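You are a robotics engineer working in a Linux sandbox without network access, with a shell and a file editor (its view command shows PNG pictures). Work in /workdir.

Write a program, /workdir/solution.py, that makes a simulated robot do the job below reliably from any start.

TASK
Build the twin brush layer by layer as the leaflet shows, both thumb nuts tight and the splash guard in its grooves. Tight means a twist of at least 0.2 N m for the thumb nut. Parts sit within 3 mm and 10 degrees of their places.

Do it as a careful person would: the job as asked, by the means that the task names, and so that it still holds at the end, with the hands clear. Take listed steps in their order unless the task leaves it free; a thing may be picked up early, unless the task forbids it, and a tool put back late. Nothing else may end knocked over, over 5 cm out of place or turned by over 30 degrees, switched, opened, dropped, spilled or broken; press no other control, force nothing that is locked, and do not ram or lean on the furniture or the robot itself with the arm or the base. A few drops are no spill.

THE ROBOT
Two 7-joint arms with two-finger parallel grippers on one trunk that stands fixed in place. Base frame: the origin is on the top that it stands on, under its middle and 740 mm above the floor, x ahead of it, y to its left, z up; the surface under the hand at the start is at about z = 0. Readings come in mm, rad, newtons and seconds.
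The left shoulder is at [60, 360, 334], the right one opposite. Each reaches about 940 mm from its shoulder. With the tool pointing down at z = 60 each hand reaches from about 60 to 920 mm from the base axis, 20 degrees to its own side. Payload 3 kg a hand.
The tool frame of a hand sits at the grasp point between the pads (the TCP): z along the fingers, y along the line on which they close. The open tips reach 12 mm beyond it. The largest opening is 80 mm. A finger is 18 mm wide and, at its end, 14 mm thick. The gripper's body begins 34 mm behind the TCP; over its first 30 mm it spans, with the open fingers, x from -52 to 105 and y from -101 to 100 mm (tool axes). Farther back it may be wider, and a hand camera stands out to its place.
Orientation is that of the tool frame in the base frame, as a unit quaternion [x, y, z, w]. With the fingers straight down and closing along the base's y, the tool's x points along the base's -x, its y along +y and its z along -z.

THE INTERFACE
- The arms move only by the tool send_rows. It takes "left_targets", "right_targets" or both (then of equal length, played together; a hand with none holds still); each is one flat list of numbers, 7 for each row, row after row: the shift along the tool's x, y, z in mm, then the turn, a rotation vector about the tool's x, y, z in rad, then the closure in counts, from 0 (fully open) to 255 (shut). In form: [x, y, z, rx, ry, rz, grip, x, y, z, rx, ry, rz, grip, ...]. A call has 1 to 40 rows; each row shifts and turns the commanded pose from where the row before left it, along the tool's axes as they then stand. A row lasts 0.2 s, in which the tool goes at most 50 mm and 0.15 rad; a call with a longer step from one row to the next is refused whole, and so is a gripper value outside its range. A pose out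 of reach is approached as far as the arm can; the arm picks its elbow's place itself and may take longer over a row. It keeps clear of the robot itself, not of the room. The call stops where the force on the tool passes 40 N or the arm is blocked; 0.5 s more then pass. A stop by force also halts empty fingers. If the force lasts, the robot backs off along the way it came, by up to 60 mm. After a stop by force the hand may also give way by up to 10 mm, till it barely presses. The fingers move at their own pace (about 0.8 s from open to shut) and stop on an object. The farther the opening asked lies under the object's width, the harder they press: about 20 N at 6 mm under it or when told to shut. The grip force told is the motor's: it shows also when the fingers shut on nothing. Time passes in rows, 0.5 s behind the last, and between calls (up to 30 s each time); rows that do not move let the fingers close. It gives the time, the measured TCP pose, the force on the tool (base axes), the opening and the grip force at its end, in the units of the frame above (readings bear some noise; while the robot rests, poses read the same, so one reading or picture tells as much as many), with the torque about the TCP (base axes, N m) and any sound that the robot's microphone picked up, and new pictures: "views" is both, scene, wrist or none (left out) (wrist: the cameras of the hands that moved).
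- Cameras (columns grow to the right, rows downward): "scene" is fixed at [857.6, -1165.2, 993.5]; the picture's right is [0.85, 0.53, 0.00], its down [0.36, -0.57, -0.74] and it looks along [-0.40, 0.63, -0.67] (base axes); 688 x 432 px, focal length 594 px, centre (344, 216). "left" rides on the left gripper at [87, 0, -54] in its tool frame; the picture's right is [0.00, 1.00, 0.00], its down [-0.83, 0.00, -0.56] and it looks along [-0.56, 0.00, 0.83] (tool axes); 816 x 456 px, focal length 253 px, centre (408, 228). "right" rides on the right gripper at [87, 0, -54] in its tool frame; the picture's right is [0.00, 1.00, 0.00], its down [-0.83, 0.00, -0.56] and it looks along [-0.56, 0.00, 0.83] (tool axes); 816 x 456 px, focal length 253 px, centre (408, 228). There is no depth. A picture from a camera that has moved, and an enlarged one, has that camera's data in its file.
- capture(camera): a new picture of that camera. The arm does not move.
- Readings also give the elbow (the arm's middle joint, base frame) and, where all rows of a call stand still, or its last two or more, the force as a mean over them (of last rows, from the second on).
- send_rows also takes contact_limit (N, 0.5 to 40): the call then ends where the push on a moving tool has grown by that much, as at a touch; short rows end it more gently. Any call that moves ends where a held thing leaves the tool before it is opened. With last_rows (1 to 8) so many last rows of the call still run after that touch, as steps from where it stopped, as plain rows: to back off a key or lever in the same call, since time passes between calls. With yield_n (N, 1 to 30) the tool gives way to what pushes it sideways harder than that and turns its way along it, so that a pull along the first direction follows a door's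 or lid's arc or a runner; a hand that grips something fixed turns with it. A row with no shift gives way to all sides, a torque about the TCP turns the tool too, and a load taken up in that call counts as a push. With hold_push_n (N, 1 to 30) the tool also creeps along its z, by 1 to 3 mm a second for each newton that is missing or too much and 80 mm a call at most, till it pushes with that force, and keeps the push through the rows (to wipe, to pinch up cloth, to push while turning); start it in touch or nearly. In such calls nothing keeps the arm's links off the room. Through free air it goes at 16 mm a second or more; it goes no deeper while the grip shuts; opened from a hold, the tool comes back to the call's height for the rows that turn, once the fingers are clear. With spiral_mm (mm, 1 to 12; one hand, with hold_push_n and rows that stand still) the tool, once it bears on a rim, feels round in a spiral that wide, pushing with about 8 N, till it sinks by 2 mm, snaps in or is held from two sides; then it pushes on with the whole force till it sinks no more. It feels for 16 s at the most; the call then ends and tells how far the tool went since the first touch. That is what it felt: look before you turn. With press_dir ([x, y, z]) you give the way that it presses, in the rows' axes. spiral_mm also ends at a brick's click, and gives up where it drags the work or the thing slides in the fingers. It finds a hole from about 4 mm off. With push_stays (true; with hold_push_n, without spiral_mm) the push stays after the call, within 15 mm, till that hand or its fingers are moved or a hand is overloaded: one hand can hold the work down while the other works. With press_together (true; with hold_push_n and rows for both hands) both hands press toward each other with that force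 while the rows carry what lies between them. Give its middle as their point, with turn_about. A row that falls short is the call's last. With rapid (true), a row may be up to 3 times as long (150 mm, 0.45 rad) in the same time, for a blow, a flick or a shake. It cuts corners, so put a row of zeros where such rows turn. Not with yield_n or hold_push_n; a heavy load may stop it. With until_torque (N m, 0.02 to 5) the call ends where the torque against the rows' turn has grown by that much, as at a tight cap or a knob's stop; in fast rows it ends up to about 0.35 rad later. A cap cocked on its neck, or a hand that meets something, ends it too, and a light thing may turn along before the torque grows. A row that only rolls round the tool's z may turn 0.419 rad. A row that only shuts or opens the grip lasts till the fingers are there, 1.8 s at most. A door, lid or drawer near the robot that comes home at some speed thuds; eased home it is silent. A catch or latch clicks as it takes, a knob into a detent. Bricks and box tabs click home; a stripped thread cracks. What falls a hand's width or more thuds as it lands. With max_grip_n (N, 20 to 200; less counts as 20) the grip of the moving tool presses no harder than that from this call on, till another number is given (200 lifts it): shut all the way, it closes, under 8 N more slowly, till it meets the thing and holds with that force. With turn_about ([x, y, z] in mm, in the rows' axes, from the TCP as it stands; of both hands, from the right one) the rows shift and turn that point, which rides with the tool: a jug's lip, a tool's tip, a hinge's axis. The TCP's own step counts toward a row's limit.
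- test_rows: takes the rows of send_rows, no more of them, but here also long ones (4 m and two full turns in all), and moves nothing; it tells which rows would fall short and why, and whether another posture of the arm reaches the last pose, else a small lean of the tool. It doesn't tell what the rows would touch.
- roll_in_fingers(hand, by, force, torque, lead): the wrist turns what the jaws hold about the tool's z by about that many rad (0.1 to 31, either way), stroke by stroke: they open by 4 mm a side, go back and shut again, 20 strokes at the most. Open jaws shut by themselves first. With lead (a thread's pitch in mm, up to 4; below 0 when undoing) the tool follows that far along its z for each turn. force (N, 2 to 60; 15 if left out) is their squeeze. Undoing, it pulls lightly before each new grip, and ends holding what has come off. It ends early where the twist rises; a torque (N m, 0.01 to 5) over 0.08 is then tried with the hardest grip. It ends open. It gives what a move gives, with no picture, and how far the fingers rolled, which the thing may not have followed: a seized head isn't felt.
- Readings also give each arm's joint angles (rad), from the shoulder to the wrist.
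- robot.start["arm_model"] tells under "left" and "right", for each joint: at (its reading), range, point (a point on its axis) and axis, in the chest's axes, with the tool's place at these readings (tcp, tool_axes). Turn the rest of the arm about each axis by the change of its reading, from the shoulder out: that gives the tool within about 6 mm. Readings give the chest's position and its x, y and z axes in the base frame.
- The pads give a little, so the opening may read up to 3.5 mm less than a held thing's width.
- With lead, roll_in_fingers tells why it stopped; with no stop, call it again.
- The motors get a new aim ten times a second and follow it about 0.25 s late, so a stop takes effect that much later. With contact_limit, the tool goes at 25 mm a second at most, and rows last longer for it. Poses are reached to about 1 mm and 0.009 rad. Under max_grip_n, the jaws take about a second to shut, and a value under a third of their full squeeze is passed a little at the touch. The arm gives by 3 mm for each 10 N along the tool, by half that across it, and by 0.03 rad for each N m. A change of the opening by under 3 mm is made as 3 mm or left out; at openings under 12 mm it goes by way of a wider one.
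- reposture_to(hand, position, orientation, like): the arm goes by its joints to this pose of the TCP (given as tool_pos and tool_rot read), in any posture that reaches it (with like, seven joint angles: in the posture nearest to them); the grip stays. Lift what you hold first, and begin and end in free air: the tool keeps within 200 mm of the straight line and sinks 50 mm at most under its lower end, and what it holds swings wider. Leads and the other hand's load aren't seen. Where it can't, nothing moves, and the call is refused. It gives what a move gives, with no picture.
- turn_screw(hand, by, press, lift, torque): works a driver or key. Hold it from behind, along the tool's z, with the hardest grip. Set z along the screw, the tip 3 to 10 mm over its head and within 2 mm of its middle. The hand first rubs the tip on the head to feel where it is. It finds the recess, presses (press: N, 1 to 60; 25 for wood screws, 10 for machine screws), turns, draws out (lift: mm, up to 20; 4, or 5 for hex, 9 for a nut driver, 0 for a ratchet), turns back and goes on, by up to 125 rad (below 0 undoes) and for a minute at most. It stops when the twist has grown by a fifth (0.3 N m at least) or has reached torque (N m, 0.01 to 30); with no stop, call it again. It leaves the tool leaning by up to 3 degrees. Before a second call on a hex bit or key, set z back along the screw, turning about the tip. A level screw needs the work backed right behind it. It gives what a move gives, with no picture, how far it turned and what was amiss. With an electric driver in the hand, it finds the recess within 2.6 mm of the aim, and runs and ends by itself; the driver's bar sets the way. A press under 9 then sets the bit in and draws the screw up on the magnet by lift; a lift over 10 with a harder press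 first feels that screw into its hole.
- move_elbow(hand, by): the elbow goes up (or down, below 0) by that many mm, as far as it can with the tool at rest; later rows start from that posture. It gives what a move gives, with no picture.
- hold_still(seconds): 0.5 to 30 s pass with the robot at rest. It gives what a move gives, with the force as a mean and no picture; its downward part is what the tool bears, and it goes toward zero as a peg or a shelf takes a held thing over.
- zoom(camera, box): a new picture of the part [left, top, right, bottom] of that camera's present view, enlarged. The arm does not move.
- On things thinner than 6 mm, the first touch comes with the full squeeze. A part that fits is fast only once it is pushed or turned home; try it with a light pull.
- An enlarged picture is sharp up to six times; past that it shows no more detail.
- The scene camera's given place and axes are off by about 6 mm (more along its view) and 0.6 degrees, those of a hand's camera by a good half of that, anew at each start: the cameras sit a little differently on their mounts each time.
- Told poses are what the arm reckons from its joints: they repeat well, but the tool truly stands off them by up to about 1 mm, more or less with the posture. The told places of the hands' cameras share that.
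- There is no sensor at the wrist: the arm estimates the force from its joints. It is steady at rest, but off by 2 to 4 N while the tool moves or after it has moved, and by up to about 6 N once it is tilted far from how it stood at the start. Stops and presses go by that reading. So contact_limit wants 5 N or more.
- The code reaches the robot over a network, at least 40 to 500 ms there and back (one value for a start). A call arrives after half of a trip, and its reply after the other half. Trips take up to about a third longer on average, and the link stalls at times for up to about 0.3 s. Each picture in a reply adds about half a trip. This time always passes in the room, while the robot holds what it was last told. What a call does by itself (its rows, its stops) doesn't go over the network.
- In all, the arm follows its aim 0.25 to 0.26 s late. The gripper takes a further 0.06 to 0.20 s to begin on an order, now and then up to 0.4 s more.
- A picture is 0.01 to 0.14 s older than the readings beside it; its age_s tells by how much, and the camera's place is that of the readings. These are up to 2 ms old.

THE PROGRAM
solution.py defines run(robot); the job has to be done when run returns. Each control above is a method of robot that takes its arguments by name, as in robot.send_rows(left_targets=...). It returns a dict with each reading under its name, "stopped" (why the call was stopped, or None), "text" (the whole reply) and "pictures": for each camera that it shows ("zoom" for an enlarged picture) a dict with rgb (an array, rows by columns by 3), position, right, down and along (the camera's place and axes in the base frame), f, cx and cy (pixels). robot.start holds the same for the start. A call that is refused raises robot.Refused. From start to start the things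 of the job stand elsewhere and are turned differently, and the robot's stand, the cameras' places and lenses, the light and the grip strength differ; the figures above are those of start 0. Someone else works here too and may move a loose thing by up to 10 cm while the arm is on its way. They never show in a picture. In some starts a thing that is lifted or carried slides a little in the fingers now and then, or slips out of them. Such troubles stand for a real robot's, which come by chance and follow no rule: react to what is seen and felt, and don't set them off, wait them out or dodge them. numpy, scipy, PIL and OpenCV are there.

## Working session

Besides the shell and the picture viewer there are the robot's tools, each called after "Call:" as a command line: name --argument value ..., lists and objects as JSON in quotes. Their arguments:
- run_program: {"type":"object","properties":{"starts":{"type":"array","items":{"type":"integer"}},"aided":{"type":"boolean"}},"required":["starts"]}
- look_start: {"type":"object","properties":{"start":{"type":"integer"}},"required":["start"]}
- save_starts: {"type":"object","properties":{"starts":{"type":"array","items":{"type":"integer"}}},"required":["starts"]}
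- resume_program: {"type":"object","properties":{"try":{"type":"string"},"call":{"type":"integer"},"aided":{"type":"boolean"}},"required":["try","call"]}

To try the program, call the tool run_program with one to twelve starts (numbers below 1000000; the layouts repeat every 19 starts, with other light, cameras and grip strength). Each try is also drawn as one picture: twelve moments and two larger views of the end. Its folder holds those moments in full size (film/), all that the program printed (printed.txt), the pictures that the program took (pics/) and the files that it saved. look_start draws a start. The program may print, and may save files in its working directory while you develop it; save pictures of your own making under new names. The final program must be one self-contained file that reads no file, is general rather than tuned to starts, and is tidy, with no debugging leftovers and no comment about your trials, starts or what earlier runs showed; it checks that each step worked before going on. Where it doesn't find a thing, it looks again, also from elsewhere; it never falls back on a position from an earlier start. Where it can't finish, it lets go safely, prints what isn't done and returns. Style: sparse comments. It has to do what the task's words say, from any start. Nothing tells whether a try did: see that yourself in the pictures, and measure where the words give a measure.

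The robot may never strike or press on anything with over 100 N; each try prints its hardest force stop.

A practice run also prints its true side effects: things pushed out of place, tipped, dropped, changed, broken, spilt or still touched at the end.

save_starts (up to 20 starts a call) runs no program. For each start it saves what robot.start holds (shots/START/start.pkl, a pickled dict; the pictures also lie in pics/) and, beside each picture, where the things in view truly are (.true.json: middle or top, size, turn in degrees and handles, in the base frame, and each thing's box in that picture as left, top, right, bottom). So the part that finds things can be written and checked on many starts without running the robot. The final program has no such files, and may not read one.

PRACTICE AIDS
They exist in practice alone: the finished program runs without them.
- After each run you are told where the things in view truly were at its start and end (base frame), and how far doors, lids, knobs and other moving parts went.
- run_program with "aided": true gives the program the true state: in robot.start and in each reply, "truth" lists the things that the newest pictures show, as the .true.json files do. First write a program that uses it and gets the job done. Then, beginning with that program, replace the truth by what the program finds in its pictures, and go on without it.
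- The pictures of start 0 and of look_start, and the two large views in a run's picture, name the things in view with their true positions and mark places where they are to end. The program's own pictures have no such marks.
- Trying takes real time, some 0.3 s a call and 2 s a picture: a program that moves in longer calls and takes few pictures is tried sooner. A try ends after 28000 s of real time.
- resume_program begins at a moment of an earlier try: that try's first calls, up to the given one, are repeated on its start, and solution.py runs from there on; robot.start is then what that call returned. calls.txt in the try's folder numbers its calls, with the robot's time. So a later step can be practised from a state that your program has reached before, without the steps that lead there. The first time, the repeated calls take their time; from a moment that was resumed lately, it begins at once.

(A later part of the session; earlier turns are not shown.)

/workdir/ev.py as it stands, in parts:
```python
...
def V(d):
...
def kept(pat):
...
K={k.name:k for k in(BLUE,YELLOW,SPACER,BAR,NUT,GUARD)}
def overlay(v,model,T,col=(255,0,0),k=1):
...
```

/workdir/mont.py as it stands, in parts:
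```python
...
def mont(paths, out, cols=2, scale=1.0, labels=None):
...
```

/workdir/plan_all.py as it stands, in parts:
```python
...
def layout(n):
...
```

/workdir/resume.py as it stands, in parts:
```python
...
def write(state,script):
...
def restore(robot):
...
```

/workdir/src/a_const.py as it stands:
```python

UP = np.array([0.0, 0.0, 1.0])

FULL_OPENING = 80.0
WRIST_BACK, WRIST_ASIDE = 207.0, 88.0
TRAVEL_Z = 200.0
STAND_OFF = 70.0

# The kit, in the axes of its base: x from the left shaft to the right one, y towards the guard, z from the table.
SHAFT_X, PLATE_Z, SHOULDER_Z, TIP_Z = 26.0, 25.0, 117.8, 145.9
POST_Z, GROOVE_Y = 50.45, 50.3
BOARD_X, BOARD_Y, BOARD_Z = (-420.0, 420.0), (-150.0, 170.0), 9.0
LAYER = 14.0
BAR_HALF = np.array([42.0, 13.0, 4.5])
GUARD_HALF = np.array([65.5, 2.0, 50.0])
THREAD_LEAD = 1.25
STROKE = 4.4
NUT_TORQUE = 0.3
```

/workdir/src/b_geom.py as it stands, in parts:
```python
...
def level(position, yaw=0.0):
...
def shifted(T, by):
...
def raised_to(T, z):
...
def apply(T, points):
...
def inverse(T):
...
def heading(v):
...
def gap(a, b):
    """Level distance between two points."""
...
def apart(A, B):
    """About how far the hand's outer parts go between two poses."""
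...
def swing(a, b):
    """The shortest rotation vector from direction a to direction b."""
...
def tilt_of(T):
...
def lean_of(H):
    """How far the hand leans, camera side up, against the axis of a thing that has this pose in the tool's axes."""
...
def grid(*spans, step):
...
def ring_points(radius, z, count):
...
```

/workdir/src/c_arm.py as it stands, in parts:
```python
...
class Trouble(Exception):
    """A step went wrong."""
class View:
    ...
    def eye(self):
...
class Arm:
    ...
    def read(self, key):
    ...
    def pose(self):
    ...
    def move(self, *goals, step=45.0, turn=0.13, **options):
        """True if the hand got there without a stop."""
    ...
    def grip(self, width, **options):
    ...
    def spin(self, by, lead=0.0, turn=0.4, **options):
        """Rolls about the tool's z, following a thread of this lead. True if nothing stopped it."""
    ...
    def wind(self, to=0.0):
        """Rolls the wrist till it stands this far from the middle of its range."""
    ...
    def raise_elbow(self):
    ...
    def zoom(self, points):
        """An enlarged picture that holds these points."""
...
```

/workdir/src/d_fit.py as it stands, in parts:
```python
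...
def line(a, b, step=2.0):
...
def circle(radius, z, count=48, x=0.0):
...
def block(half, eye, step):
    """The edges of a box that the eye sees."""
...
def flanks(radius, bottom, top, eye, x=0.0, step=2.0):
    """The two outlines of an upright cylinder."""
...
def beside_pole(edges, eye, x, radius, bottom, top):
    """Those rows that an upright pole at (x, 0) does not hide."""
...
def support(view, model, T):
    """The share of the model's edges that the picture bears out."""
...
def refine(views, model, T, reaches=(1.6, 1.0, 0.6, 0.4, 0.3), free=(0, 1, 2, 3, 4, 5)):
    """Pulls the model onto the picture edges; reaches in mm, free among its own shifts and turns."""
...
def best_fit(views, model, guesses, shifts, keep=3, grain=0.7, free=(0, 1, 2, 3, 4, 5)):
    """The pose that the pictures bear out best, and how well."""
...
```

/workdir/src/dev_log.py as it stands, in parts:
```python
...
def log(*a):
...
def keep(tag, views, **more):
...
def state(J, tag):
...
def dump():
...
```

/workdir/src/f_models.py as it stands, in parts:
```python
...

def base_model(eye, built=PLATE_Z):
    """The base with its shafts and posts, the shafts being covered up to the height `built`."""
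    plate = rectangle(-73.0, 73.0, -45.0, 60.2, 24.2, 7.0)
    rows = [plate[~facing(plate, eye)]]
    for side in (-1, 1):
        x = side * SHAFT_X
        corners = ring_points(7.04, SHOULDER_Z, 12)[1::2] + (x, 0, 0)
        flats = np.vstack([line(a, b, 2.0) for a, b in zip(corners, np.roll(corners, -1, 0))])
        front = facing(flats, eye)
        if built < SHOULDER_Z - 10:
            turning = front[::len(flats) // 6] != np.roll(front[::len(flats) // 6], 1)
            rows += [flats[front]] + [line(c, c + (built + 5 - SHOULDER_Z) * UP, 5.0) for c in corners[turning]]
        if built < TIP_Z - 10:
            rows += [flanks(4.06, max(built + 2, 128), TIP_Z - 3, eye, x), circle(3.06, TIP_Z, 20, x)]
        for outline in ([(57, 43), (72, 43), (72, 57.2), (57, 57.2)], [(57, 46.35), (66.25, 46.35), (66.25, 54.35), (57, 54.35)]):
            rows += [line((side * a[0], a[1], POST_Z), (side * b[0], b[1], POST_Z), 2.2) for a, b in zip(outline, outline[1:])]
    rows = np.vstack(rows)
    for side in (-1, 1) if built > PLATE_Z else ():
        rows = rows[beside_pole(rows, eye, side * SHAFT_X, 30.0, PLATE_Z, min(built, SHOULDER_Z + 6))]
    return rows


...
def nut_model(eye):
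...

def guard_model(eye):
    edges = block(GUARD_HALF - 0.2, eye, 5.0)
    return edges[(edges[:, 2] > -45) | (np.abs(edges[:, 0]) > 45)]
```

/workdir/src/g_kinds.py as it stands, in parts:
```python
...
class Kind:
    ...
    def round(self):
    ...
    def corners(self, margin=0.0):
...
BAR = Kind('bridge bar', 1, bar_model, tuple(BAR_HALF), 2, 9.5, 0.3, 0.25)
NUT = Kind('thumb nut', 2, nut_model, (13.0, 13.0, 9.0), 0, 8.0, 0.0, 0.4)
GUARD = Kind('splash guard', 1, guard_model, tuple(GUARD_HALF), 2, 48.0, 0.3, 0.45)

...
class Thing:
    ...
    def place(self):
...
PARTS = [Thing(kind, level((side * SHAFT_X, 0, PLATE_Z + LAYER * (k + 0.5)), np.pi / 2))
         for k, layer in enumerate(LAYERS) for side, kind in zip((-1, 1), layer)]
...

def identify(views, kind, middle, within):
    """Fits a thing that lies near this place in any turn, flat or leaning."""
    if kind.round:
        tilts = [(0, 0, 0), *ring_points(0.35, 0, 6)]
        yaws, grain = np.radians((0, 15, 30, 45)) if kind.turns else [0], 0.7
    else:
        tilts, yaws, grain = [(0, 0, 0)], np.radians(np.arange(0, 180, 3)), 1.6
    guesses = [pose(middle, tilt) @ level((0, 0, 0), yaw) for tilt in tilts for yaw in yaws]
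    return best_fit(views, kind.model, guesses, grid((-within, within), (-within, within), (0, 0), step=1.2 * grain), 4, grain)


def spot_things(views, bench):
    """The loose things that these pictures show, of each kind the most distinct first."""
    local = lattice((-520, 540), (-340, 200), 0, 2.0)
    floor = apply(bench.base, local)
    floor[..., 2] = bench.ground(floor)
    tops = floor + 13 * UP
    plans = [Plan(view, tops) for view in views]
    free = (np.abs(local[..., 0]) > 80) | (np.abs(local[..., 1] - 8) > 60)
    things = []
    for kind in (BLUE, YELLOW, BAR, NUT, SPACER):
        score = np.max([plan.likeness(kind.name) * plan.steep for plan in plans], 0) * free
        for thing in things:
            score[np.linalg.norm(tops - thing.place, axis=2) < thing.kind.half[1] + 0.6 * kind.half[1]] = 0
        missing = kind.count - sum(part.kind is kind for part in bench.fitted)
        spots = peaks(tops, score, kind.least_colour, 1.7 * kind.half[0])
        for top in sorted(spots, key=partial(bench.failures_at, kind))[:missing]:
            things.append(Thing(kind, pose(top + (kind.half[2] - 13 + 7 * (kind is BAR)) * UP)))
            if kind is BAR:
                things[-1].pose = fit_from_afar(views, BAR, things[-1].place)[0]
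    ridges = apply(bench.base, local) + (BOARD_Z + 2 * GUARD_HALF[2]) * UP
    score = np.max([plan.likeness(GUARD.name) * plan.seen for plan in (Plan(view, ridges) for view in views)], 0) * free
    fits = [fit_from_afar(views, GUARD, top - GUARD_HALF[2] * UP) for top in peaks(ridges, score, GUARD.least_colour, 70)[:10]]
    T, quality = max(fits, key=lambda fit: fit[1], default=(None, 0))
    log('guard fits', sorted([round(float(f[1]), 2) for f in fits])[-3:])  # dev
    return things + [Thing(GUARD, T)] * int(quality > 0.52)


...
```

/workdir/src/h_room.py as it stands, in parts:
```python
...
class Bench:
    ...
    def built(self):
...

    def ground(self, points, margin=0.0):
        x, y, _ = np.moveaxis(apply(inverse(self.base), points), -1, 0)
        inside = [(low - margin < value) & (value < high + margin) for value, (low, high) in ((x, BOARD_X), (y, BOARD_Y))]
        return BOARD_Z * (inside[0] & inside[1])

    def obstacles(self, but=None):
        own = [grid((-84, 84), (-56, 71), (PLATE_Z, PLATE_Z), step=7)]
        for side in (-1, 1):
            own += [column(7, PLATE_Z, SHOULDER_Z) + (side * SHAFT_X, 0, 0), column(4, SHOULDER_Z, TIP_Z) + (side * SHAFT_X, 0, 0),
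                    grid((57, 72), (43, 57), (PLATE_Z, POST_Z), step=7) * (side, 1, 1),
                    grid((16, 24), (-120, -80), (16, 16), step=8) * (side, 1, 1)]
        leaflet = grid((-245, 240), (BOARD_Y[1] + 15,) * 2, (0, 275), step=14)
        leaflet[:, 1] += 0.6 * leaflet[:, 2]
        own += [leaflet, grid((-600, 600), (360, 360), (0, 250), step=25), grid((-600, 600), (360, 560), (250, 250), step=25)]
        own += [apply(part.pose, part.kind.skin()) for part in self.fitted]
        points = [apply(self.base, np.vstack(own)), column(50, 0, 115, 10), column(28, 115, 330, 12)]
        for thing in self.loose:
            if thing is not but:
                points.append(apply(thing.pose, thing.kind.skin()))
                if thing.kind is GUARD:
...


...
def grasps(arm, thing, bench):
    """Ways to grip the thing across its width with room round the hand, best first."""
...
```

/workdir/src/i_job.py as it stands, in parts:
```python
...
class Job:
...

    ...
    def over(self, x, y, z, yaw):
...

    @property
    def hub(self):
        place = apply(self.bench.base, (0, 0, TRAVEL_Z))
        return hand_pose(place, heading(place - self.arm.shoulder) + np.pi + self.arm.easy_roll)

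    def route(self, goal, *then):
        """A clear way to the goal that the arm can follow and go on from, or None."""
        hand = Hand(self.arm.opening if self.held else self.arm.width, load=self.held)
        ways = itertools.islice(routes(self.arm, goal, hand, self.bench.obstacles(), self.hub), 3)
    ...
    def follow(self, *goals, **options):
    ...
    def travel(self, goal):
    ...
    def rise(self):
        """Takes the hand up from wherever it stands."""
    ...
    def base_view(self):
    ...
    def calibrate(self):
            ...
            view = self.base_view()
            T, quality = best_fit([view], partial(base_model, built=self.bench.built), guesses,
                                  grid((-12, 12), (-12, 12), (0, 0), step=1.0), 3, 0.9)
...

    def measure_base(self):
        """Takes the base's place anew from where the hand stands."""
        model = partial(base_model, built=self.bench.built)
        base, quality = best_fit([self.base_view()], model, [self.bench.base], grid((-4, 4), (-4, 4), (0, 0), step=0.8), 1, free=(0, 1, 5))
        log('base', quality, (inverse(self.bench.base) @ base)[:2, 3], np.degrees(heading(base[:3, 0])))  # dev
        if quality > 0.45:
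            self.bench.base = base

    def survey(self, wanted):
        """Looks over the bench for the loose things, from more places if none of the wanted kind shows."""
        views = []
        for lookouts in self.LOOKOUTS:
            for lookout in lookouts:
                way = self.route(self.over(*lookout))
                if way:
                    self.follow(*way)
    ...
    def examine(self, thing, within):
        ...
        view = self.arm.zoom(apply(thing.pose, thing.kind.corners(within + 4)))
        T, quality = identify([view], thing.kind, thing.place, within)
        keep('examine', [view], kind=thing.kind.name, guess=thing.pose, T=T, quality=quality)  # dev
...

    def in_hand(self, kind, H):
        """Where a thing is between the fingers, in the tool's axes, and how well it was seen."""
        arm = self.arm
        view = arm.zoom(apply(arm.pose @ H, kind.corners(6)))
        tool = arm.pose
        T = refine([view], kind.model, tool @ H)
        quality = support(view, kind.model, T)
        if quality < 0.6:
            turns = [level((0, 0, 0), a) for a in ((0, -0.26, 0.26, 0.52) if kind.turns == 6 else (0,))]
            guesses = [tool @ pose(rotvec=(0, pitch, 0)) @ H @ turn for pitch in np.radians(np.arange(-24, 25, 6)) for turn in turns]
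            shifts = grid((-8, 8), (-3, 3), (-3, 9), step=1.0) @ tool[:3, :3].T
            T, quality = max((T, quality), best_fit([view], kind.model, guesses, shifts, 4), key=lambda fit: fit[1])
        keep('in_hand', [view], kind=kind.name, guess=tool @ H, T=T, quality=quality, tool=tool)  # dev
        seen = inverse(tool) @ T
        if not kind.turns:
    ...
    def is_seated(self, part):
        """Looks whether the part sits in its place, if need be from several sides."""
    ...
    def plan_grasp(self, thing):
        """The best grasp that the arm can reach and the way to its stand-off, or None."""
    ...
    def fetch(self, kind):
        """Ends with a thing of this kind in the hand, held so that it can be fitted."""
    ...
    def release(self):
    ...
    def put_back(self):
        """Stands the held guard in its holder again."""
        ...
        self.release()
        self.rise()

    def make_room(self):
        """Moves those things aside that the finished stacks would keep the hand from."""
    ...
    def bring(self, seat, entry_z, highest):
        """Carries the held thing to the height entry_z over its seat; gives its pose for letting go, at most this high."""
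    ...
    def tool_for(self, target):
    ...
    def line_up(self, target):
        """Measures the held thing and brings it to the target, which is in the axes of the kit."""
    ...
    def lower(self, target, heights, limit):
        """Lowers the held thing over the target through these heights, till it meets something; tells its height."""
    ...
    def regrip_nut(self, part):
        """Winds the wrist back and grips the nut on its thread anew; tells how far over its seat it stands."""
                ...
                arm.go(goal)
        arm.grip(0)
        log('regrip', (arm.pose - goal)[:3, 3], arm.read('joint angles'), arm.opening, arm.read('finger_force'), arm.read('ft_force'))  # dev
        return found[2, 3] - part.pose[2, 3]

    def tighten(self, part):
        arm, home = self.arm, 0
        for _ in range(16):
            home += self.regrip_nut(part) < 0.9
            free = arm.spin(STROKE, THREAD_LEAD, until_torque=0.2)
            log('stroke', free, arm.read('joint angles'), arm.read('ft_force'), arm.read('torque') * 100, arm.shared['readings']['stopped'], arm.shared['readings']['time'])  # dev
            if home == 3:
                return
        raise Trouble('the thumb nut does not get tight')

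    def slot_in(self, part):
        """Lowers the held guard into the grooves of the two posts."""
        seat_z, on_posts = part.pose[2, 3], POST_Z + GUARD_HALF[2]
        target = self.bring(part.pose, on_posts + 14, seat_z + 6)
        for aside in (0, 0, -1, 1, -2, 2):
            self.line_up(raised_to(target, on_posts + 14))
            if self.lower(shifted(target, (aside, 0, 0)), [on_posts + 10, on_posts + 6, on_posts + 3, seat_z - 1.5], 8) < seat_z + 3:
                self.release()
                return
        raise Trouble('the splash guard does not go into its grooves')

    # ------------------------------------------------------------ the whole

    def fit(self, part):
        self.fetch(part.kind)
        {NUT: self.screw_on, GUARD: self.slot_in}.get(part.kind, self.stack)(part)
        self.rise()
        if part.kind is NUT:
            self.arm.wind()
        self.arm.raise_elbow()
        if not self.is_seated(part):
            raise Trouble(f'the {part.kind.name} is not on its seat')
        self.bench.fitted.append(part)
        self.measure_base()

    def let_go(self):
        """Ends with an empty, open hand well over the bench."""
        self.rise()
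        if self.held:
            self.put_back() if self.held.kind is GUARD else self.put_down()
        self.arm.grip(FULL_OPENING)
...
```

View /workdir/v/a.png

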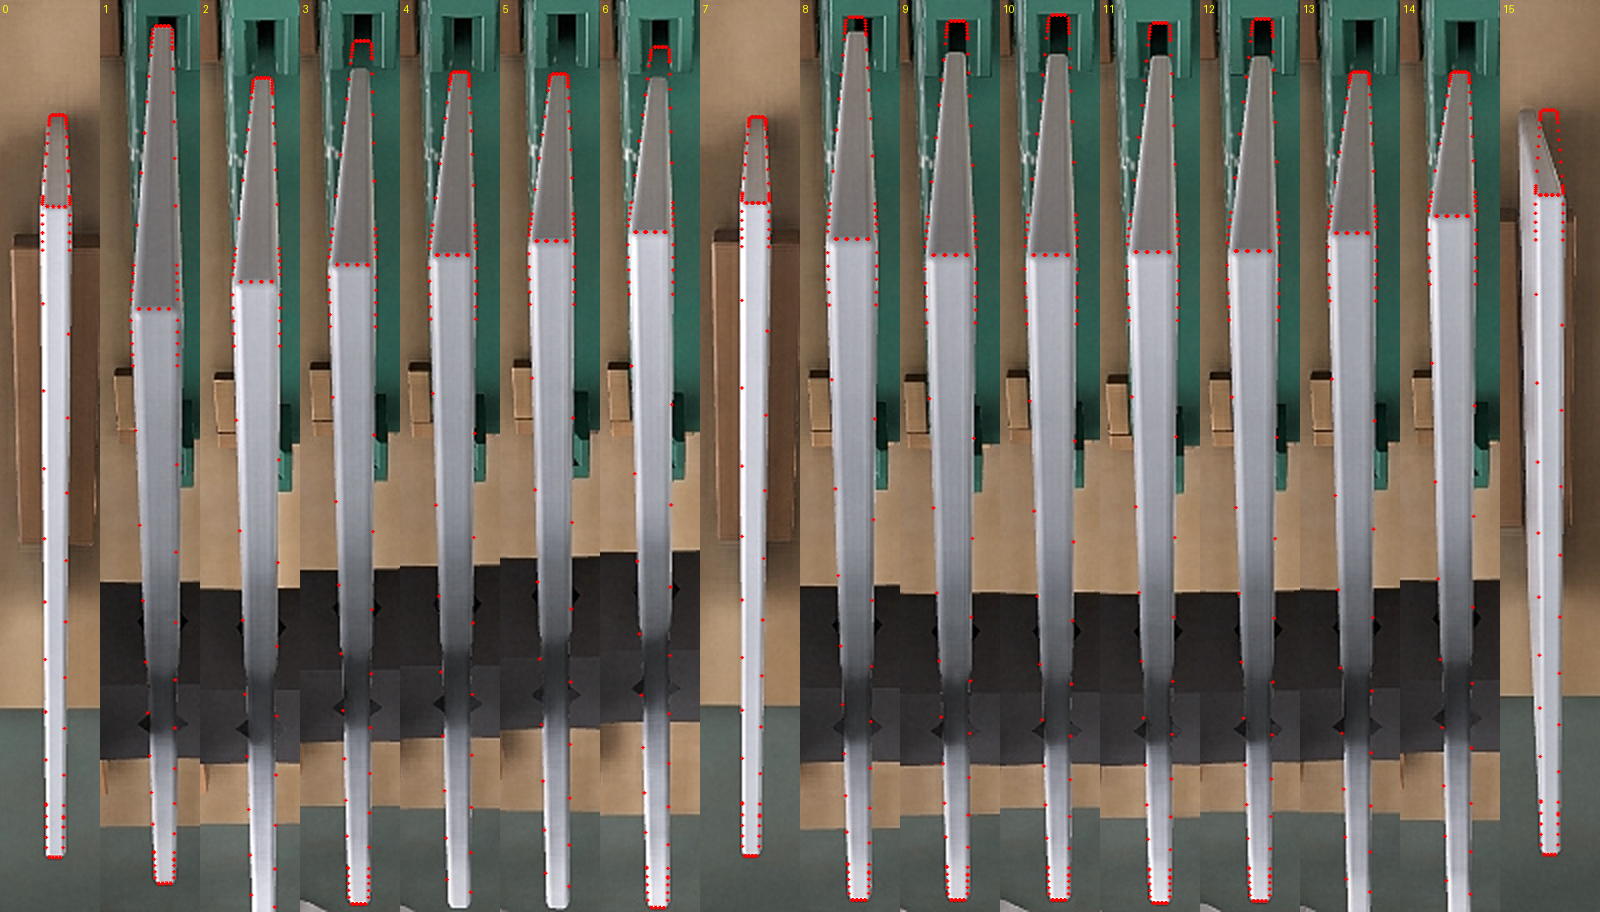

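```bash
cd /workdir; python3 - <<'EOF'
def sub(p,a,b,new):
    s=open(p).read(); i=s.index(a); j=s.index(b,i+1) if b else len(s)
    open(p,'w').write(s[:i]+new+s[j:])
def rep(p,a,b):
    s=open(p).read(); assert a in s,a; open(p,'w').write(s.replace(a,b))
M='/workdir/src/f_models.py'; J='/workdir/src/i_job.py'; R='/workdir/src/h_room.py'; G='/workdir/src/g_kinds.py'; C='/workdir/src/a_const.py'
sub(M,'def guard_model',None,'''def guard_model(eye):
    edges = block(GUARD_HALF - 0.2, eye, 5.0)
    edges = edges[(edges[:, 2] > -45) | (np.abs(edges[:, 0]) > 45)]
    if abs(eye[1]) > 20 or np.linalg.norm(eye) > 240:
        return edges
    # Seen edge-on, only its corners tell where it is within its own plane.
    x, y, z = (GUARD_HALF - 0.2) * (np.sign(eye[0]), 1, 1)
    ends = [((x, -z), (x, 20 - z)), ((x, z), (x, z - 8)), ((x, z), (0.9 * x, z)), ((-x, z), (-0.7 * x, z))]
    sides = [line((a[0], side, a[1]), (b[0], side, b[1]), gap(a, b) / 5) for a, b in ends for side in (-y, y)]
    return np.vstack([edges[::3], *sides, *[edges[np.abs(edges[:, 4]) > 0.9]] * 5])


''')
rep(M,'''def base_model(eye, built=PLATE_Z):
    """The base with its shafts and posts, the shafts being covered up to the height `built`."""''','''def base_model(eye, covered=(PLATE_Z, PLATE_Z)):
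    """The base with its posts and its shafts, which are covered up to these heights."""''')
rep(M,'''    for side in (-1, 1):
        x = side * SHAFT_X''','''    for side, built in zip((-1, 1), covered):
        x = side * SHAFT_X''')
rep(M,'''    for side in (-1, 1) if built > PLATE_Z else ():
        rows = rows[beside_pole(rows, eye, side * SHAFT_X, 30.0, PLATE_Z, min(built, SHOULDER_Z + 6))]
''','''    for side, built in zip((-1, 1), covered):
        if built > PLATE_Z:
            rows = rows[beside_pole(rows, eye, side * SHAFT_X, 30.0, PLATE_Z, min(built, SHOULDER_Z + 6))]
''')
rep(M,'''            rows += [flanks(4.06, max(built + 2, 128), TIP_Z - 3, eye, x), circle(3.06, TIP_Z, 20, x)]
''','''            rows += [flanks(4.06, max(built + 2, 128), TIP_Z - 3, eye, x), circle(3.06, TIP_Z, 20, x)]
        else:
            middle = np.array([x, 0, built - NUT.half[2]])
            rows.append(nut_model(eye - middle)[::3] + (*middle, 0, 0, 0))
''')
sub(R,'    @property\n    def built','    def ground','''    @property
    def model(self):
        """The outlines of the base as far as it is built."""
        tops = [[part.place[2] + part.kind.half[2] for part in self.fitted if part.kind is not GUARD and side * part.place[0] >= 0]
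                for side in (-1, 1)]
        return partial(base_model, covered=[max(heights, default=PLATE_Z) for heights in tops])

''')
rep(J,'partial(base_model, built=self.bench.built), guesses,','self.bench.model, guesses,')
sub(J,'    def measure_base','    def survey','''    def measure_base(self):
        """Takes the base's place anew, from where the hand stands or else from where the posts show well."""
        for reach, turns in ((3, [0]), (12, np.radians(np.arange(-6, 7, 2)))):
            if reach > 3:
                self.travel(self.over(0, 45, 210, 0))
            guesses = [self.bench.base @ level((0, 0, 0), turn) for turn in turns]
            view = self.base_view()
            base, quality = best_fit([view], self.bench.model, guesses, grid((-reach, reach), (-reach, reach), (0, 0), step=0.8), free=(0, 1, 5))
            log('base', reach, quality, (inverse(self.bench.base) @ base)[:2, 3], np.degrees(heading(base[:3, 0])))  # dev
            keep('base', [view], guess=self.bench.base, T=base, quality=quality, fitted=len(self.bench.fitted))  # dev
            if quality > 0.52 and apart(base, self.bench.base) < 1.2 * reach:
                self.bench.base = base
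                return

''')
sub(J,'    def in_hand','        keep(\'in_hand\'','''    def in_hand(self, kind, H):
        """Where a thing is between the fingers, in the tool's axes, and how well it was seen."""
        arm = self.arm
        view = arm.zoom(apply(arm.pose @ H, kind.corners(20 if kind is GUARD else 6)))
        tool = arm.pose
        T = refine([view], kind.model, tool @ H)
        quality = support(view, kind.model, T)
        if quality < 0.6 or kind is GUARD:
            pitch_step, step, aside = (0.5, 0.6, 0) if kind is GUARD else (6, 1.0, 3)
            turns = [level((0, 0, 0), a) for a in ((0, -0.26, 0.26, 0.52) if kind.turns == 6 else (0,))]
            guesses = [tool @ pose(rotvec=(0, pitch, 0)) @ H @ turn for pitch in np.radians(np.arange(-24, 25, pitch_step)) for turn in turns]
            shifts = grid((-8, 8), (-aside, aside), (-6, 9), step=step) @ tool[:3, :3].T
            T, quality = max((T, quality), best_fit([view], kind.model, guesses, shifts, 5), key=lambda fit: fit[1])
''')
sub(G,'def identify','def spot_things','''def identify(views, thing, within):
    """Fits a thing that lies near its supposed place in any turn, flat or leaning; the guard stands in its holder."""
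    kind, tilts, grain, free = thing.kind, [(0, 0, 0)], 0.7, range(6)
    if kind.round:
        tilts += list(ring_points(0.35, 0, 6))
        yaws = np.radians((0, 15, 30, 45)) if kind.turns else [0]
    elif kind is GUARD:
        yaws, free = heading(thing.pose[:3, 0]) + np.radians(np.arange(-6, 7)), (0, 1, 5)
    else:
        yaws, grain = np.radians(np.arange(0, 180, 3)), 1.6
    guesses = [pose(thing.place, tilt) @ level((0, 0, 0), yaw) for tilt in tilts for yaw in yaws]
    return best_fit(views, kind.model, guesses, grid((-within, within), (-within, within), (0, 0), step=1.2 * grain), 4, grain, free)


''')
rep(J,'identify([view], thing.kind, thing.place, within)','identify([view], thing, within)')
sub(J,'    def tighten','    # ------------------------------------------------------------ the whole','''    def tighten(self, part):
        """Turns the nut till it sinks no more and the pads slide on it, then feels whether it resists."""
        heights = []
        for _ in range(20):
            heights.append(self.regrip_nut(part))
            if len(heights) < 4 or heights[-1] > 2 or heights[-4] - heights[-1] > 1.3:
                self.arm.spin(STROKE, THREAD_LEAD * (heights[-1] > 1))
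                log('stroke', self.arm.read('joint angles'), self.arm.read('ft_force'), self.arm.shared['readings']['stopped'])  # dev
            elif not self.arm.spin(STROKE, until_torque=NUT_TORQUE):
                log('tight', self.arm.read('joint angles'), self.arm.shared['readings']['stopped'])  # dev
                self.arm.grip(NUT.width + 12)
                return
        raise Trouble('the thumb nut does not get tight')

    def slot_in(self, part):
        """Sets one lower corner of the held guard into its groove, against the groove's end, then the other, and lowers it."""
        seat_z, on_posts = part.pose[2, 3], POST_Z + GUARD_HALF[2]
        target = self.bring(part.pose, on_posts + 14, seat_z + 6)
        corner = pose(GUARD_HALF * (np.sign(self.held.pose[0, 0]), 0, -1))
        inward = -np.sign(corner[0, 3]) * target[:3, 0]

        def tipped(depth, inset, angle):
            T = shifted(raised_to(target, on_posts - depth), inset * inward)
            return T @ corner @ pose(rotvec=(0, angle * np.sign(corner[0, 3]), 0)) @ inverse(corner)

        for _ in range(4):
            self.line_up(shifted(raised_to(target, on_posts + 14), (0, 32, 0)))
            self.measure_base()
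            self.follow(self.tool_for(tipped(-14, 2, 0.05)))
            start = tipped(3.5, 2, 0.05)
            if self.lower(start, start[2, 3] + np.array([11, 7, 0]), 5) < start[2, 3] + 1.5:
                self.arm.move(*(self.tool_for(T) for T in (tipped(3.5, -1, 0.05), tipped(3.5, -1, 0))), step=2, turn=0.01, contact_limit=6)
                log('levelled', (self.arm.pose - self.tool_for(tipped(3.5, -1, 0)))[:3, 3], self.arm.read('ft_force'))  # dev
                if self.lower(target, [on_posts - 8, target[2, 3]], 8) < target[2, 3] + 4:
                    self.release()
                    return
            self.follow(self.tool_for(raised_to(target, on_posts + 14)), step=10)
        raise Trouble('the splash guard does not go into its grooves')

''')
rep(J,"        arm.grip(0)\n        log('regrip'","        arm.grip(0, max_grip_n=45)\n        log('regrip'")
rep(J,"""        self.rise()
        if self.held:
            self.put_back()""","""        if not self.held and self.arm.read('finger_force') > 8:
            self.arm.grip(self.arm.opening + 12)
        self.rise()
        if self.held:
            self.put_back()""")
rep(C,'NUT_TORQUE = 0.3','NUT_TORQUE = 0.2')
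rep(G,"2, 48.0, 0.3, 0.45)","2, 46.0, 0.3, 0.45)")
EOF
cat > x/nut4.py <<'EOF'
def run(robot):
    J = restore(robot); robot = J.robot; arm = J.arm
    try:
        J.tighten(PARTS[15]); J.rise(); arm.wind(); arm.raise_elbow(); J.is_seated(PARTS[15]); J.bench.fitted.append(PARTS[15]); J.measure_base()
        J.survey(NUT); state(J, 'nut 2')
        J.fit(PARTS[16]); state(J, 'guard')
        J.fetch(GUARD); state(J, 'guard held')
        J.slot_in(PARTS[17]); J.rise(); log('seated', J.is_seated(PARTS[17]))
    except Trouble as t: log('TROUBLE', t)
    finally:
        dump()
EOF
python3 resume.py 016_start5 0 x/nut4.py
```

```text
resume at call 435 nut on thread
```

Call:
resume_program --try "016_start5" --call 435 --aided true

```text
start 5: the program ran to its end; ended at 879 s after 224 calls; force stops 0; side effects: none; picture: runs/022_start5/film.png
truly, at the start (base frame, mm): blue brush ring middle [450.0, -405.0, 16.0], turned -42.0 degrees; spacer middle [596.0, -405.0, 16.0], turned -45.0 degrees; yellow brush ring middle [438.0, -546.0, 7.0], turned -110.0 degrees; spacer middle [462.0, -134.0, 16.0], turned -19.0 degrees; blue brush ring middle [390.0, -74.0, 16.0], turned 148.0 degrees; spacer middle [513.0, -164.0, 16.0], turned -42.0 degrees; yellow brush ring middle [520.0, -356.0, 16.0], turned 18.0 degrees; spacer middle [322.0, 53.0, 16.0], turned 9.0 degrees; blue brush ring middle [248.0, -257.0, 16.0], turned 66.0 degrees; spacer middle [609.0, -289.0, 16.0], turned 123.0 degrees; yellow brush ring middle [477.0, -640.0, 7.0], turned 150.0 degrees; spacer middle [126.0, -40.0, 16.0], turned -113.0 degrees; blue brush ring middle [260.0, -109.0, 16.0], turned -22.0 degrees; spacer middle [694.0, -568.0, 16.0], turned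 -41.0 degrees; bridge bar middle [357.0, -322.0, 21.0], turned -45.0 degrees; splash guard middle [283.0, 35.0, 59.0], turned -45.0 degrees
truly, at the end (base frame, mm): blue brush ring middle [410.0, -233.0, 60.0], turned -46.0 degrees; yellow brush ring middle [446.0, -270.0, 74.0], turned -45.0 degrees; blue brush ring middle [410.0, -233.0, 32.0], turned 135.0 degrees; spacer middle [410.0, -233.0, 102.0], turned 13.0 degrees; yellow brush ring middle [446.0, -270.0, 102.0], turned 14.0 degrees; spacer middle [446.0, -270.0, 116.0], turned -106.0 degrees; blue brush ring middle [410.0, -233.0, 116.0], turned 13.0 degrees; yellow brush ring middle [446.0, -270.0, 46.0], turned -165.0 degrees; spacer middle [410.0, -233.0, 74.0], turned -166.0 degrees; blue brush ring middle [409.0, -233.0, 88.0], turned -46.0 degrees; spacer middle [410.0, -233.0, 46.0], turned 14.0 degrees; bridge bar middle [427.0, -251.0, 127.0], turned -47.0 degrees; splash guard middle [463.0, -216.0, 75.0], turned -45.0 degrees; thumb nut middle [446.0, -270.0, 141.0], turned 104.0 degrees; thumb nut middle [410.0, -233.0, 141.0], turned 171.0 degrees; twin brush base middle [434.0, -246.0, 77.0], turned -45.0 degrees
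```

```bash
cd /workdir; cat runs/022_start5/log.txt | grep -v "^regrip\|^stroke" | cut -c1-200; cat runs/022_start5/printed.txt | tail
```

```text
on base thumb nut 0.83 [-0.4 -0.2 7.2]
on base thumb nut 0.76 [-0.2 -0.4 6.4]
on base thumb nut 0.74 [0.3 -0.7 5.4]
on base thumb nut 0.80 [0.4 -0.8 4.8]
on base thumb nut 0.81 [0.5 -0.7 3.5]
on base thumb nut 0.77 [0.3 -0.7 2.7]
on base thumb nut 0.83 [0.4 -0.8 1.9]
on base thumb nut 0.78 [0.7 -0.9 1.1]
on base thumb nut 0.78 [0.5 -1.1 0.3]
on base thumb nut 0.76 [0.5 -0.2 0.3]
on base thumb nut 0.79 [0.3 0.1 0.1]
tight [-0.1 -0.2 0.4 2.8 0.1 0.5 -2.6] stopped in row 2 (right hand): the torque grew by the amount asked; the commanded pose is now the measured one
on base thumb nut 0.77 [-0.4 -0.6 0.8]
base 3 0.74 [0.1 -0.2] -45.52
guard fits [0.25, 0.33, 0.61]
survey [('thu', 237, 5, 18), ('spl', 283, 35, 59)]
STATE 0 nut 2 call 89 t 692.30
examine thumb nut 0.79 [240.2 3.7 18.5] 0.23
grasp [240.2 3.7 28.6] roll -63.65 tilt 16.05 rel -16.00 fold 296.36 room 3.11
gripped 24.70 [45.4]
in hand thumb nut 0.84 [1.7 -0.0 10.2] change [-0.0 -0.0 -0.3] [0.2 0.2 -0.1]
put down [496.8 -502.4 9.0] [-0.9 -0.1 0.6] [-0.3 -0.1 0.3]
examine thumb nut 0.74 [496.3 -502.6 18.5] 0.52
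grasp [496.2 -502.6 26.5] roll -60.63 tilt 0.52 rel 0.00 fold 383.33 room 5.00
gripped 24.70 [45.4]
in hand thumb nut 0.75 [0.6 -0.0 7.5] change [0.3 -0.0 -0.7] [0.4 0.1 0.0]
   stage 164.90 [-0.4 0.1 164.8] [-0.4 -0.0 -0.1] [-0.3 0.7 0.1] True
   stage 161.90 [0.7 0.5 161.9] [0.1 0.1 -0.1] [-0.2 -0.2 0.5] True
   stage 158.90 [0.4 -0.6 159.2] [0.2 -0.2 0.4] [0.4 0.0 -0.7] True
   stage 156.90 [-0.3 0.4 156.8] [0.2 -0.2 -0.3] [0.5 -1.4 -0.8] True
   stage 148.90 [-0.2 0.0 148.3] [-0.3 0.2 0.4] [-2.3 0.3 0.5] False
on base thumb nut 0.79 [0.2 -0.0 7.3]
on base thumb nut 0.81 [0.3 -0.1 6.4]
on base thumb nut 0.78 [0.2 -0.1 5.5]
on base thumb nut 0.82 [0.6 -0.5 4.5]
on base thumb nut 0.78 [0.5 -0.2 3.8]
on base thumb nut 0.82 [0.6 -0.2 2.9]
on base thumb nut 0.82 [0.7 -0.3 1.9]
on base thumb nut 0.79 [0.8 -0.1 1.2]
on base thumb nut 0.77 [0.8 -0.1 0.5]
on base thumb nut 0.77 [0.4 -0.3 0.6]
on base thumb nut 0.77 [0.8 -0.3 0.3]
tight [0.0 -0.1 0.2 2.7 0.0 0.5 -2.8] stopped in row 2 (right hand): the torque grew by the amount asked; the commanded pose is now the measured one
on base thumb nut 0.77 [0.1 -1.0 1.0]
base 3 0.72 [0.6 0.5] -46.11
STATE 1 guard call 201 t 850.60
examine splash guard 0.73 [283.6 35.2 59.0] 0.00
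grasp [283.6 35.2 105.0] roll 29.04 tilt 0.00 rel -0.00 fold 366.70 room 5.00
gripped 3.40 [45.5]
STATE 2 guard held call 209 t 861.20
in hand splash guard 0.74 [0.4 -0.6 45.6] change [-0.2 -0.6 -0.7] [0.3 -0.2 0.3]
base 3 0.76 [-0.6 -0.5] -45.77
   stage 111.16 [0.3 -0.4 111.6] [0.0 -0.1 -0.0] [-0.3 -0.4 -0.4] True
   stage 107.16 [0.2 0.8 106.8] [-0.2 0.4 -0.0] [-0.7 -0.7 -0.8] True
   stage 100.16 [-0.5 -0.5 100.8] [0.0 -0.3 0.1] [0.7 -0.1 0.1] True
levelled [-0.0 -0.6 0.0] [-0.7 0.3 -0.3]
   stage 92.45 [0.1 -0.3 92.8] [-0.0 -0.1 0.0] [0.4 -0.2 0.0] True
   stage 75.00 [-0.0 -0.0 75.6] [0.1 -0.0 0.0] [1.5 -0.3 2.7] True
on base splash guard 0.67 [-1.5 0.7 -0.7]
seated True
```

```bash
cd /workdir; for s in 1 4; do echo == $s; grep -n -B3 -A3 -m2 "cannot be gripped" runs/016_start$s/log.txt | cut -c1-330; done; grep -B4 -A4 -m1 "cannot be gripped" runs/016_start17/log.txt | cut -c1-330; cat plan_all.py
```

```text
== 1
170-on base yellow ring 0.70 [-0.2 -0.4 0.7]
171-base 0.80 [-0.1 -0.4] -45.14
172-STEP blue ring [-26.0 0.0 116.0] 373.60
173:TROUBLE the blue ring cannot be gripped where it lies 373.60
174-guard fits [0.33, 0.34, 0.64]
175-survey [('blu', 102, -232, 7), ('bri', 596, -536, 20), ('thu', 135, 41, 18), ('thu', 658, -454, 18), ('spa', 694, -333, 7), ('spl', 249, 1, 59)]
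176:TROUBLE the blue ring cannot be gripped where it lies 394.70
177-guard fits [0.34, 0.39, 0.67]
178-survey [('blu', 100, -230, 7), ('bri', 595, -536, 20), ('thu', 132, 44, 18), ('thu', 658, -454, 18), ('spa', 697, -333, 7), ('spl', 248, 0, 59)]
179-TROUBLE the blue ring cannot be gripped where it lies 420.20
== 4
172-on base yellow ring 0.69 [-0.2 0.9 1.2]
173-base 0.72 [-0.2 0.1] -45.28
174-STEP blue ring [-26.0 0.0 116.0] 419.00
175:TROUBLE the blue ring cannot be gripped where it lies 419.00
176-guard fits [0.37, 0.45, 0.79]
177-survey [('blu', 328, 98, 7), ('bri', 460, -414, 20), ('thu', 141, 25, 18), ('thu', 696, -433, 18), ('spa', 73, -126, 7), ('spl', 283, 35, 59)]
178:TROUBLE the blue ring cannot be gripped where it lies 441.00
179-guard fits [0.34, 0.44, 0.75]
180-survey [('blu', 326, 96, 7), ('bri', 462, -414, 20), ('thu', 141, 25, 18), ('thu', 697, -435, 18), ('spa', 73, -126, 7), ('spl', 284, 35, 59)]
181-TROUBLE the blue ring cannot be gripped where it lies 467.80
on base yellow ring 0.63 [-0.8 -0.2 1.1]
base 0.76 [0.2 -0.4] -44.91
STEP blue ring [-26.0 0.0 88.0] 289.20
examine blue ring 0.63 [202.0 -243.4 15.2] 33.87
TROUBLE the blue ring cannot be gripped where it lies 293.40
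guard fits [0.38, 0.44, 0.71]
survey [('blu', 80, -209, 7), ('blu', 200, -247, 7), ('yel', 418, -459, 7), ('bri', 624, -459, 20), ('thu', 729, -387, 18), ('thu', 89, 2, 18), ('spa', 546, -191, 16), ('spa', 330, 81, 16), ('spa', 116, -42, 16), ('spl', 283, 35, 59)]
examine blue ring 0.87 [76.4 -205.9 8.1] 4.04
examine blue ring 0.89 [76.0 -206.0 8.1] 0.61
from ev import *
import json,time
def layout(n):
    J=Job(FakeRobot(n)); T={}
    for f in glob.glob(f'shots/{n}/pics/*.true.json'):
        j=json.load(open(f))
        for t in (j if isinstance(j,list) else j['things']): T[tuple(t['centre'])]=t
    B=J.bench.base=level(np.array((427.8,-251,0))-35*(n==1)*np.array([1,1,0]),-np.pi/4)
    for t in T.values():
        k=K.get(t['name'].replace(' brush',''))
        if not k: continue
        c=np.array(t['centre']); l=apply(inverse(B),c); P=level(c,np.radians(t['yaw']))
        if t['tilt']>3:
            out=min([(420-l[0],(1,0,0)),(l[0]+420,(-1,0,0)),(170-l[1],(0,1,0)),(l[1]+150,(0,-1,0))],key=lambda x:abs(x[0]))[1]
            P=pose(c,np.cross(UP,B[:3,:3]@out)*np.radians(t['tilt']))@level((0,0,0),np.radians(t['yaw']))
        J.bench.loose.append(Thing(k,P))
    if not any(t.kind is GUARD for t in J.bench.loose): J.bench.loose.append(Thing(GUARD,B@level((-305,100,59))))
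    return J
if __name__=='__main__':
  for n in range(19):
    J=layout(n)
    full=[Thing(k,s) for k,s,_ in J.steps()[:14]]
    o=[]
    for t in J.bench.loose:
        r=[]
        for fitted in([],full):
            J.bench.fitted=fitted; J.arm.aim=J.hub; pl=J.plan_grasp(t)
            r.append(pl and (round(180-np.degrees(tilt_of(inverse(pl[0])@t.pose))),round(Hand(J.arm.width,t.kind.width-6,70).room(pl[0],J.bench.obstacles(t)),1))+((J.arm.width,) if t.kind is BAR else ()))
        if t.kind is BAR and r[0] and r[0][1]>2 and n>1: continue
        if None in r or max(x[0] for x in r)>(25 if t.kind is not NUT else 0) or min(x[1] for x in r)<1.5:
            L=J.left; L.aim=L.pose; g=grasps(L,t,J.bench,J.bench.obstacles(t))
            o.append('%s(%d,%d) %s L%d'%(t.kind.name[:3],*t.place[:2],str(r).replace('np.float64',''),len(g)))
    J.bench.fitted=[]
    print(n,len(J.bench.loose),'; '.join(o),'| spot',apply(inverse(J.bench.base),free_spots(J.bench,BAR,J.right)[0]).round(),flush=True)
```

```bash
cd /workdir; python3 - <<'EOF'
s=open('plan_all.py').read()
s=s[:s.index("if __name__")]+'''if __name__=='__main__':
  for n in range(19):
    J=layout(n); o=[]
    J.bench.fitted=list(PARTS[:12]); loose=J.bench.loose
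    for t in list(loose):
        J.bench.loose=[t]+[x for x in loose if x.kind is GUARD and x is not t]
        J.arm.aim=J.hub; g=grasps(J.arm,t,J.bench); pl=J.plan_grasp(t)
        J.left.aim=J.left.pose; gl=grasps(J.left,t,J.bench)
        if t.kind is BAR: continue
        if not pl or not pl[0].final or len(g)<25 and t.kind.round:
            lean=lambda G:round(np.degrees(lean_of(inverse(G.pose)@t.pose)))
            o.append('%s(%d,%d,t%d) R%d:%s L%d:%s'%(t.kind.name[:3],*t.place[:2],np.degrees(tilt_of(t.pose)),len(g),pl and lean(pl[0]),len(gl),gl and lean(gl[0])))
    print(n,len(loose),'; '.join(o),flush=True)
'''
open('plan_all.py','w').write(s)
EOF
time python3 plan_all.py
```

```text
0 16 yel(225,-270,t19) R14:45 L97:0; spa(460,-144,t0) R14:0 L17:0; spa(111,8,t0) R40:-8 L44:16; blu(121,-170,t16) R22:45 L96:0; blu(310,83,t0) R7:-16 L7:-16
1 16 spa(691,-337,t27) R5:-35 L0:[]; spa(203,-43,t0) R16:-8 L15:-16; blu(100,-232,t10) R7:45 L183:0; spa(497,-244,t0) R14:8 L19:0; blu(281,46,t0) R9:-16 L9:-16; thu(135,40,t0) R15:0 L15:0
2 16 spa(315,95,t0) R12:0 L13:0; blu(221,-353,t0) R15:25 L202:0; spa(40,-208,t0) R6:35 L185:0
3 16 blu(120,-184,t10) R19:45 L130:0; spa(319,78,t0) R7:-16 L7:-16; blu(212,-285,t8) R21:45 L223:0; blu(226,21,t0) R16:-16 L13:-16
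4 16 spa(78,-126,t21) R3:55 L42:0; blu(327,95,t21) R15:8 L15:8
5 16 spa(322,53,t0) R2:-24 L2:-24
6 16 spa(546,-170,t0) R21:8 L31:8; spa(303,-40,t0) R11:-24 L11:-24; spa(92,-148,t17) R12:45 L103:0
7 16 spa(544,-178,t0) R23:0 L26:8; spa(195,64,t0) R22:16 L10:16; blu(208,-290,t0) R13:25 L66:0
8 16 spa(544,-176,t0) R19:0 L26:16; spa(385,-20,t0) R17:0 L20:0
9 16 blu(248,-294,t17) R19:45 L107:0; spa(323,57,t0) R2:-24 L2:-24; blu(247,-14,t0) R30:-8 L23:-16
10 16 spa(298,85,t0) R6:-24 L6:-24; spa(45,-160,t0) R6:35 L96:8
11 16 blu(250,-304,t15) R20:45 L113:0; blu(146,-192,t17) R15:45 L111:0
12 16 blu(214,-260,t17) R17:45 L118:0; spa(285,93,t0) R6:-24 L5:-24; blu(119,-207,t0) R14:25 L73:0; spa(519,-142,t0) R20:8 L28:16
13 16 blu(90,-202,t0) R8:25 L191:0
14 16 spa(530,-215,t0) R5:0 L9:0
15 16 yel(269,-364,t0) R24:25 L82:0; spa(390,-30,t0) R22:0 L27:0
16 16 blu(216,-262,t17) R17:45 L117:0; blu(104,-164,t10) R23:35 L154:0
17 16 blu(201,-246,t18) R15:55 L102:0; spa(329,80,t0) R8:0 L8:0; blu(76,-206,t0) R5:35 L194:0
18 16 blu(197,-247,t16) R18:45 L110:0
real	3m14.073s
user	3m7.280s
sys	0m6.789s
```

```bash
cd /workdir; cat > s.py <<'EOF'
from plan_all import *
ims=[];L=[]
for run,k in kept('01[3-6]*'):
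    n=int(run.split('start')[1])%19; J=layout(n)
    for e in k:
        if e['tag']!='examine' or e['kind'] in('splash guard','bridge bar'): continue
        c=[t for t in J.bench.loose if t.kind.name==e['kind'] and gap(t.place,e['T'][:3,3])<8]
        tt=np.degrees(tilt_of(c[0].pose)) if c else -1
        ft=np.degrees(tilt_of(e['T']))
        if tt>3 or (ft>3.5 and e['quality']>.45) or e['quality']<0.7:
            err=np.degrees(np.linalg.norm(swing(c[0].pose[:3,2],e['T'][:3,2]))) if c else -1
            print(run,e['kind'],'q%.2f'%e['quality'],e['T'][:3,3].round(1),'true',c and c[0].place,'tilt %.0f true %.0f err %.0f'%(ft,tt,err))
            v=V(e['views'][0]); ims.append(overlay(v,K[e['kind']].model,e['T'])); L.append(f'{run} {ft:.0f}/{tt:.0f}')
mont(ims[:20],'v/a.png',4,0.55,L)
EOF
python3 s.py
```

```text
013_start17 blue ring q0.65 [386.5 -78.2  17.2] true [389. -79.  16.] tilt 0 true 0 err 0
013_start8 spacer q0.56 [ 597.3 -567.    16.3] true [ 596. -566.   16.] tilt 1 true 0 err 1
013_start8 yellow ring q0.76 [ 295.7 -368.3   10.4] true [ 294. -368.   10.] tilt 17 true 9 err 8
013_start8 yellow ring q0.85 [ 294.7 -369.2   10. ] true [ 294. -368.   10.] tilt 6 true 9 err 3
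013_start8 yellow ring q0.75 [ 267.3 -267.5   16.1] true [ 267. -267.   16.] tilt 4 true 0 err 4
014_start17 blue ring q0.69 [386.6 -78.2  17.3] true [389. -79.  16.] tilt 0 true 0 err 0
014_start5 blue ring q0.73 [ 247.6 -255.8   14.7] true [ 248. -257.   16.] tilt 7 true 0 err 7
014_start8 spacer q0.67 [ 597.2 -566.8   16. ] true [ 596. -566.   16.] tilt 0 true 0 err 0
014_start8 yellow ring q0.76 [ 292.9 -368.    10. ] true [ 294. -368.   10.] tilt 1 true 9 err 9
014_start8 blue ring q0.79 [ 368.8 -436.     9.7] true [ 368. -436.   10.] tilt 11 true 10 err 1
014_start8 blue ring q0.75 [ 165.7 -195.4   15.3] true [ 164. -195.   16.] tilt 7 true 0 err 7
016_start1 blue ring q0.80 [ 283.6 -424.    11.9] true [ 283. -425.   10.] tilt 16 true 10 err 6
016_start1 blue ring q0.83 [ 283.9 -424.1    9.3] true [ 283. -425.   10.] tilt 11 true 10 err 1
016_start1 blue ring q0.69 [281.6  47.1  17.1] true [281.  46.  16.] tilt 1 true 0 err 1
016_start17 blue ring q0.63 [ 202.  -243.4   15.2] true [ 201. -246.   14.] tilt 34 true 19 err 15
016_start17 blue ring q0.87 [  76.4 -205.9    8.1] true [  76. -206.    7.] tilt 4 true 0 err 4
016_start17 blue ring q0.85 [  75.5 -206.2    7.6] true [  76. -206.    7.] tilt 5 true 0 err 5
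016_start17 yellow ring q0.80 [ 416.7 -457.2   16.5] true [ 417. -457.   15.] tilt 20 true 21 err 1
016_start17 yellow ring q0.89 [ 416.7 -457.3   15.6] true [ 417. -457.   15.] tilt 22 true 21 err 1
016_start17 blue ring q0.59 [ 200.3 -247.5   14.9] true [ 201. -246.   14.] tilt 15 true 19 err 20
016_start17 blue ring q0.79 [ 200.5 -245.6   15.2] true [ 201. -246.   14.] tilt 21 true 19 err 2
016_start17 blue ring q0.80 [ 200.4 -245.5   15. ] true [ 201. -246.   14.] tilt 19 true 19 err 1
016_start17 thumb nut q0.31 [105.8  -4.5  18. ] true [] tilt 17 true -1 err -1
016_start4 blue ring q0.80 [ 203.5 -192.8   14.9] true [ 203. -193.   16.] tilt 4 true 0 err 4
016_start4 blue ring q0.81 [ 270.5 -340.6   10.6] true [ 270. -341.   10.] tilt 15 true 10 err 6
016_start5 blue ring q0.75 [ 248.9 -256.    14.4] true [ 248. -257.   16.] tilt 7 true 0 err 7
```

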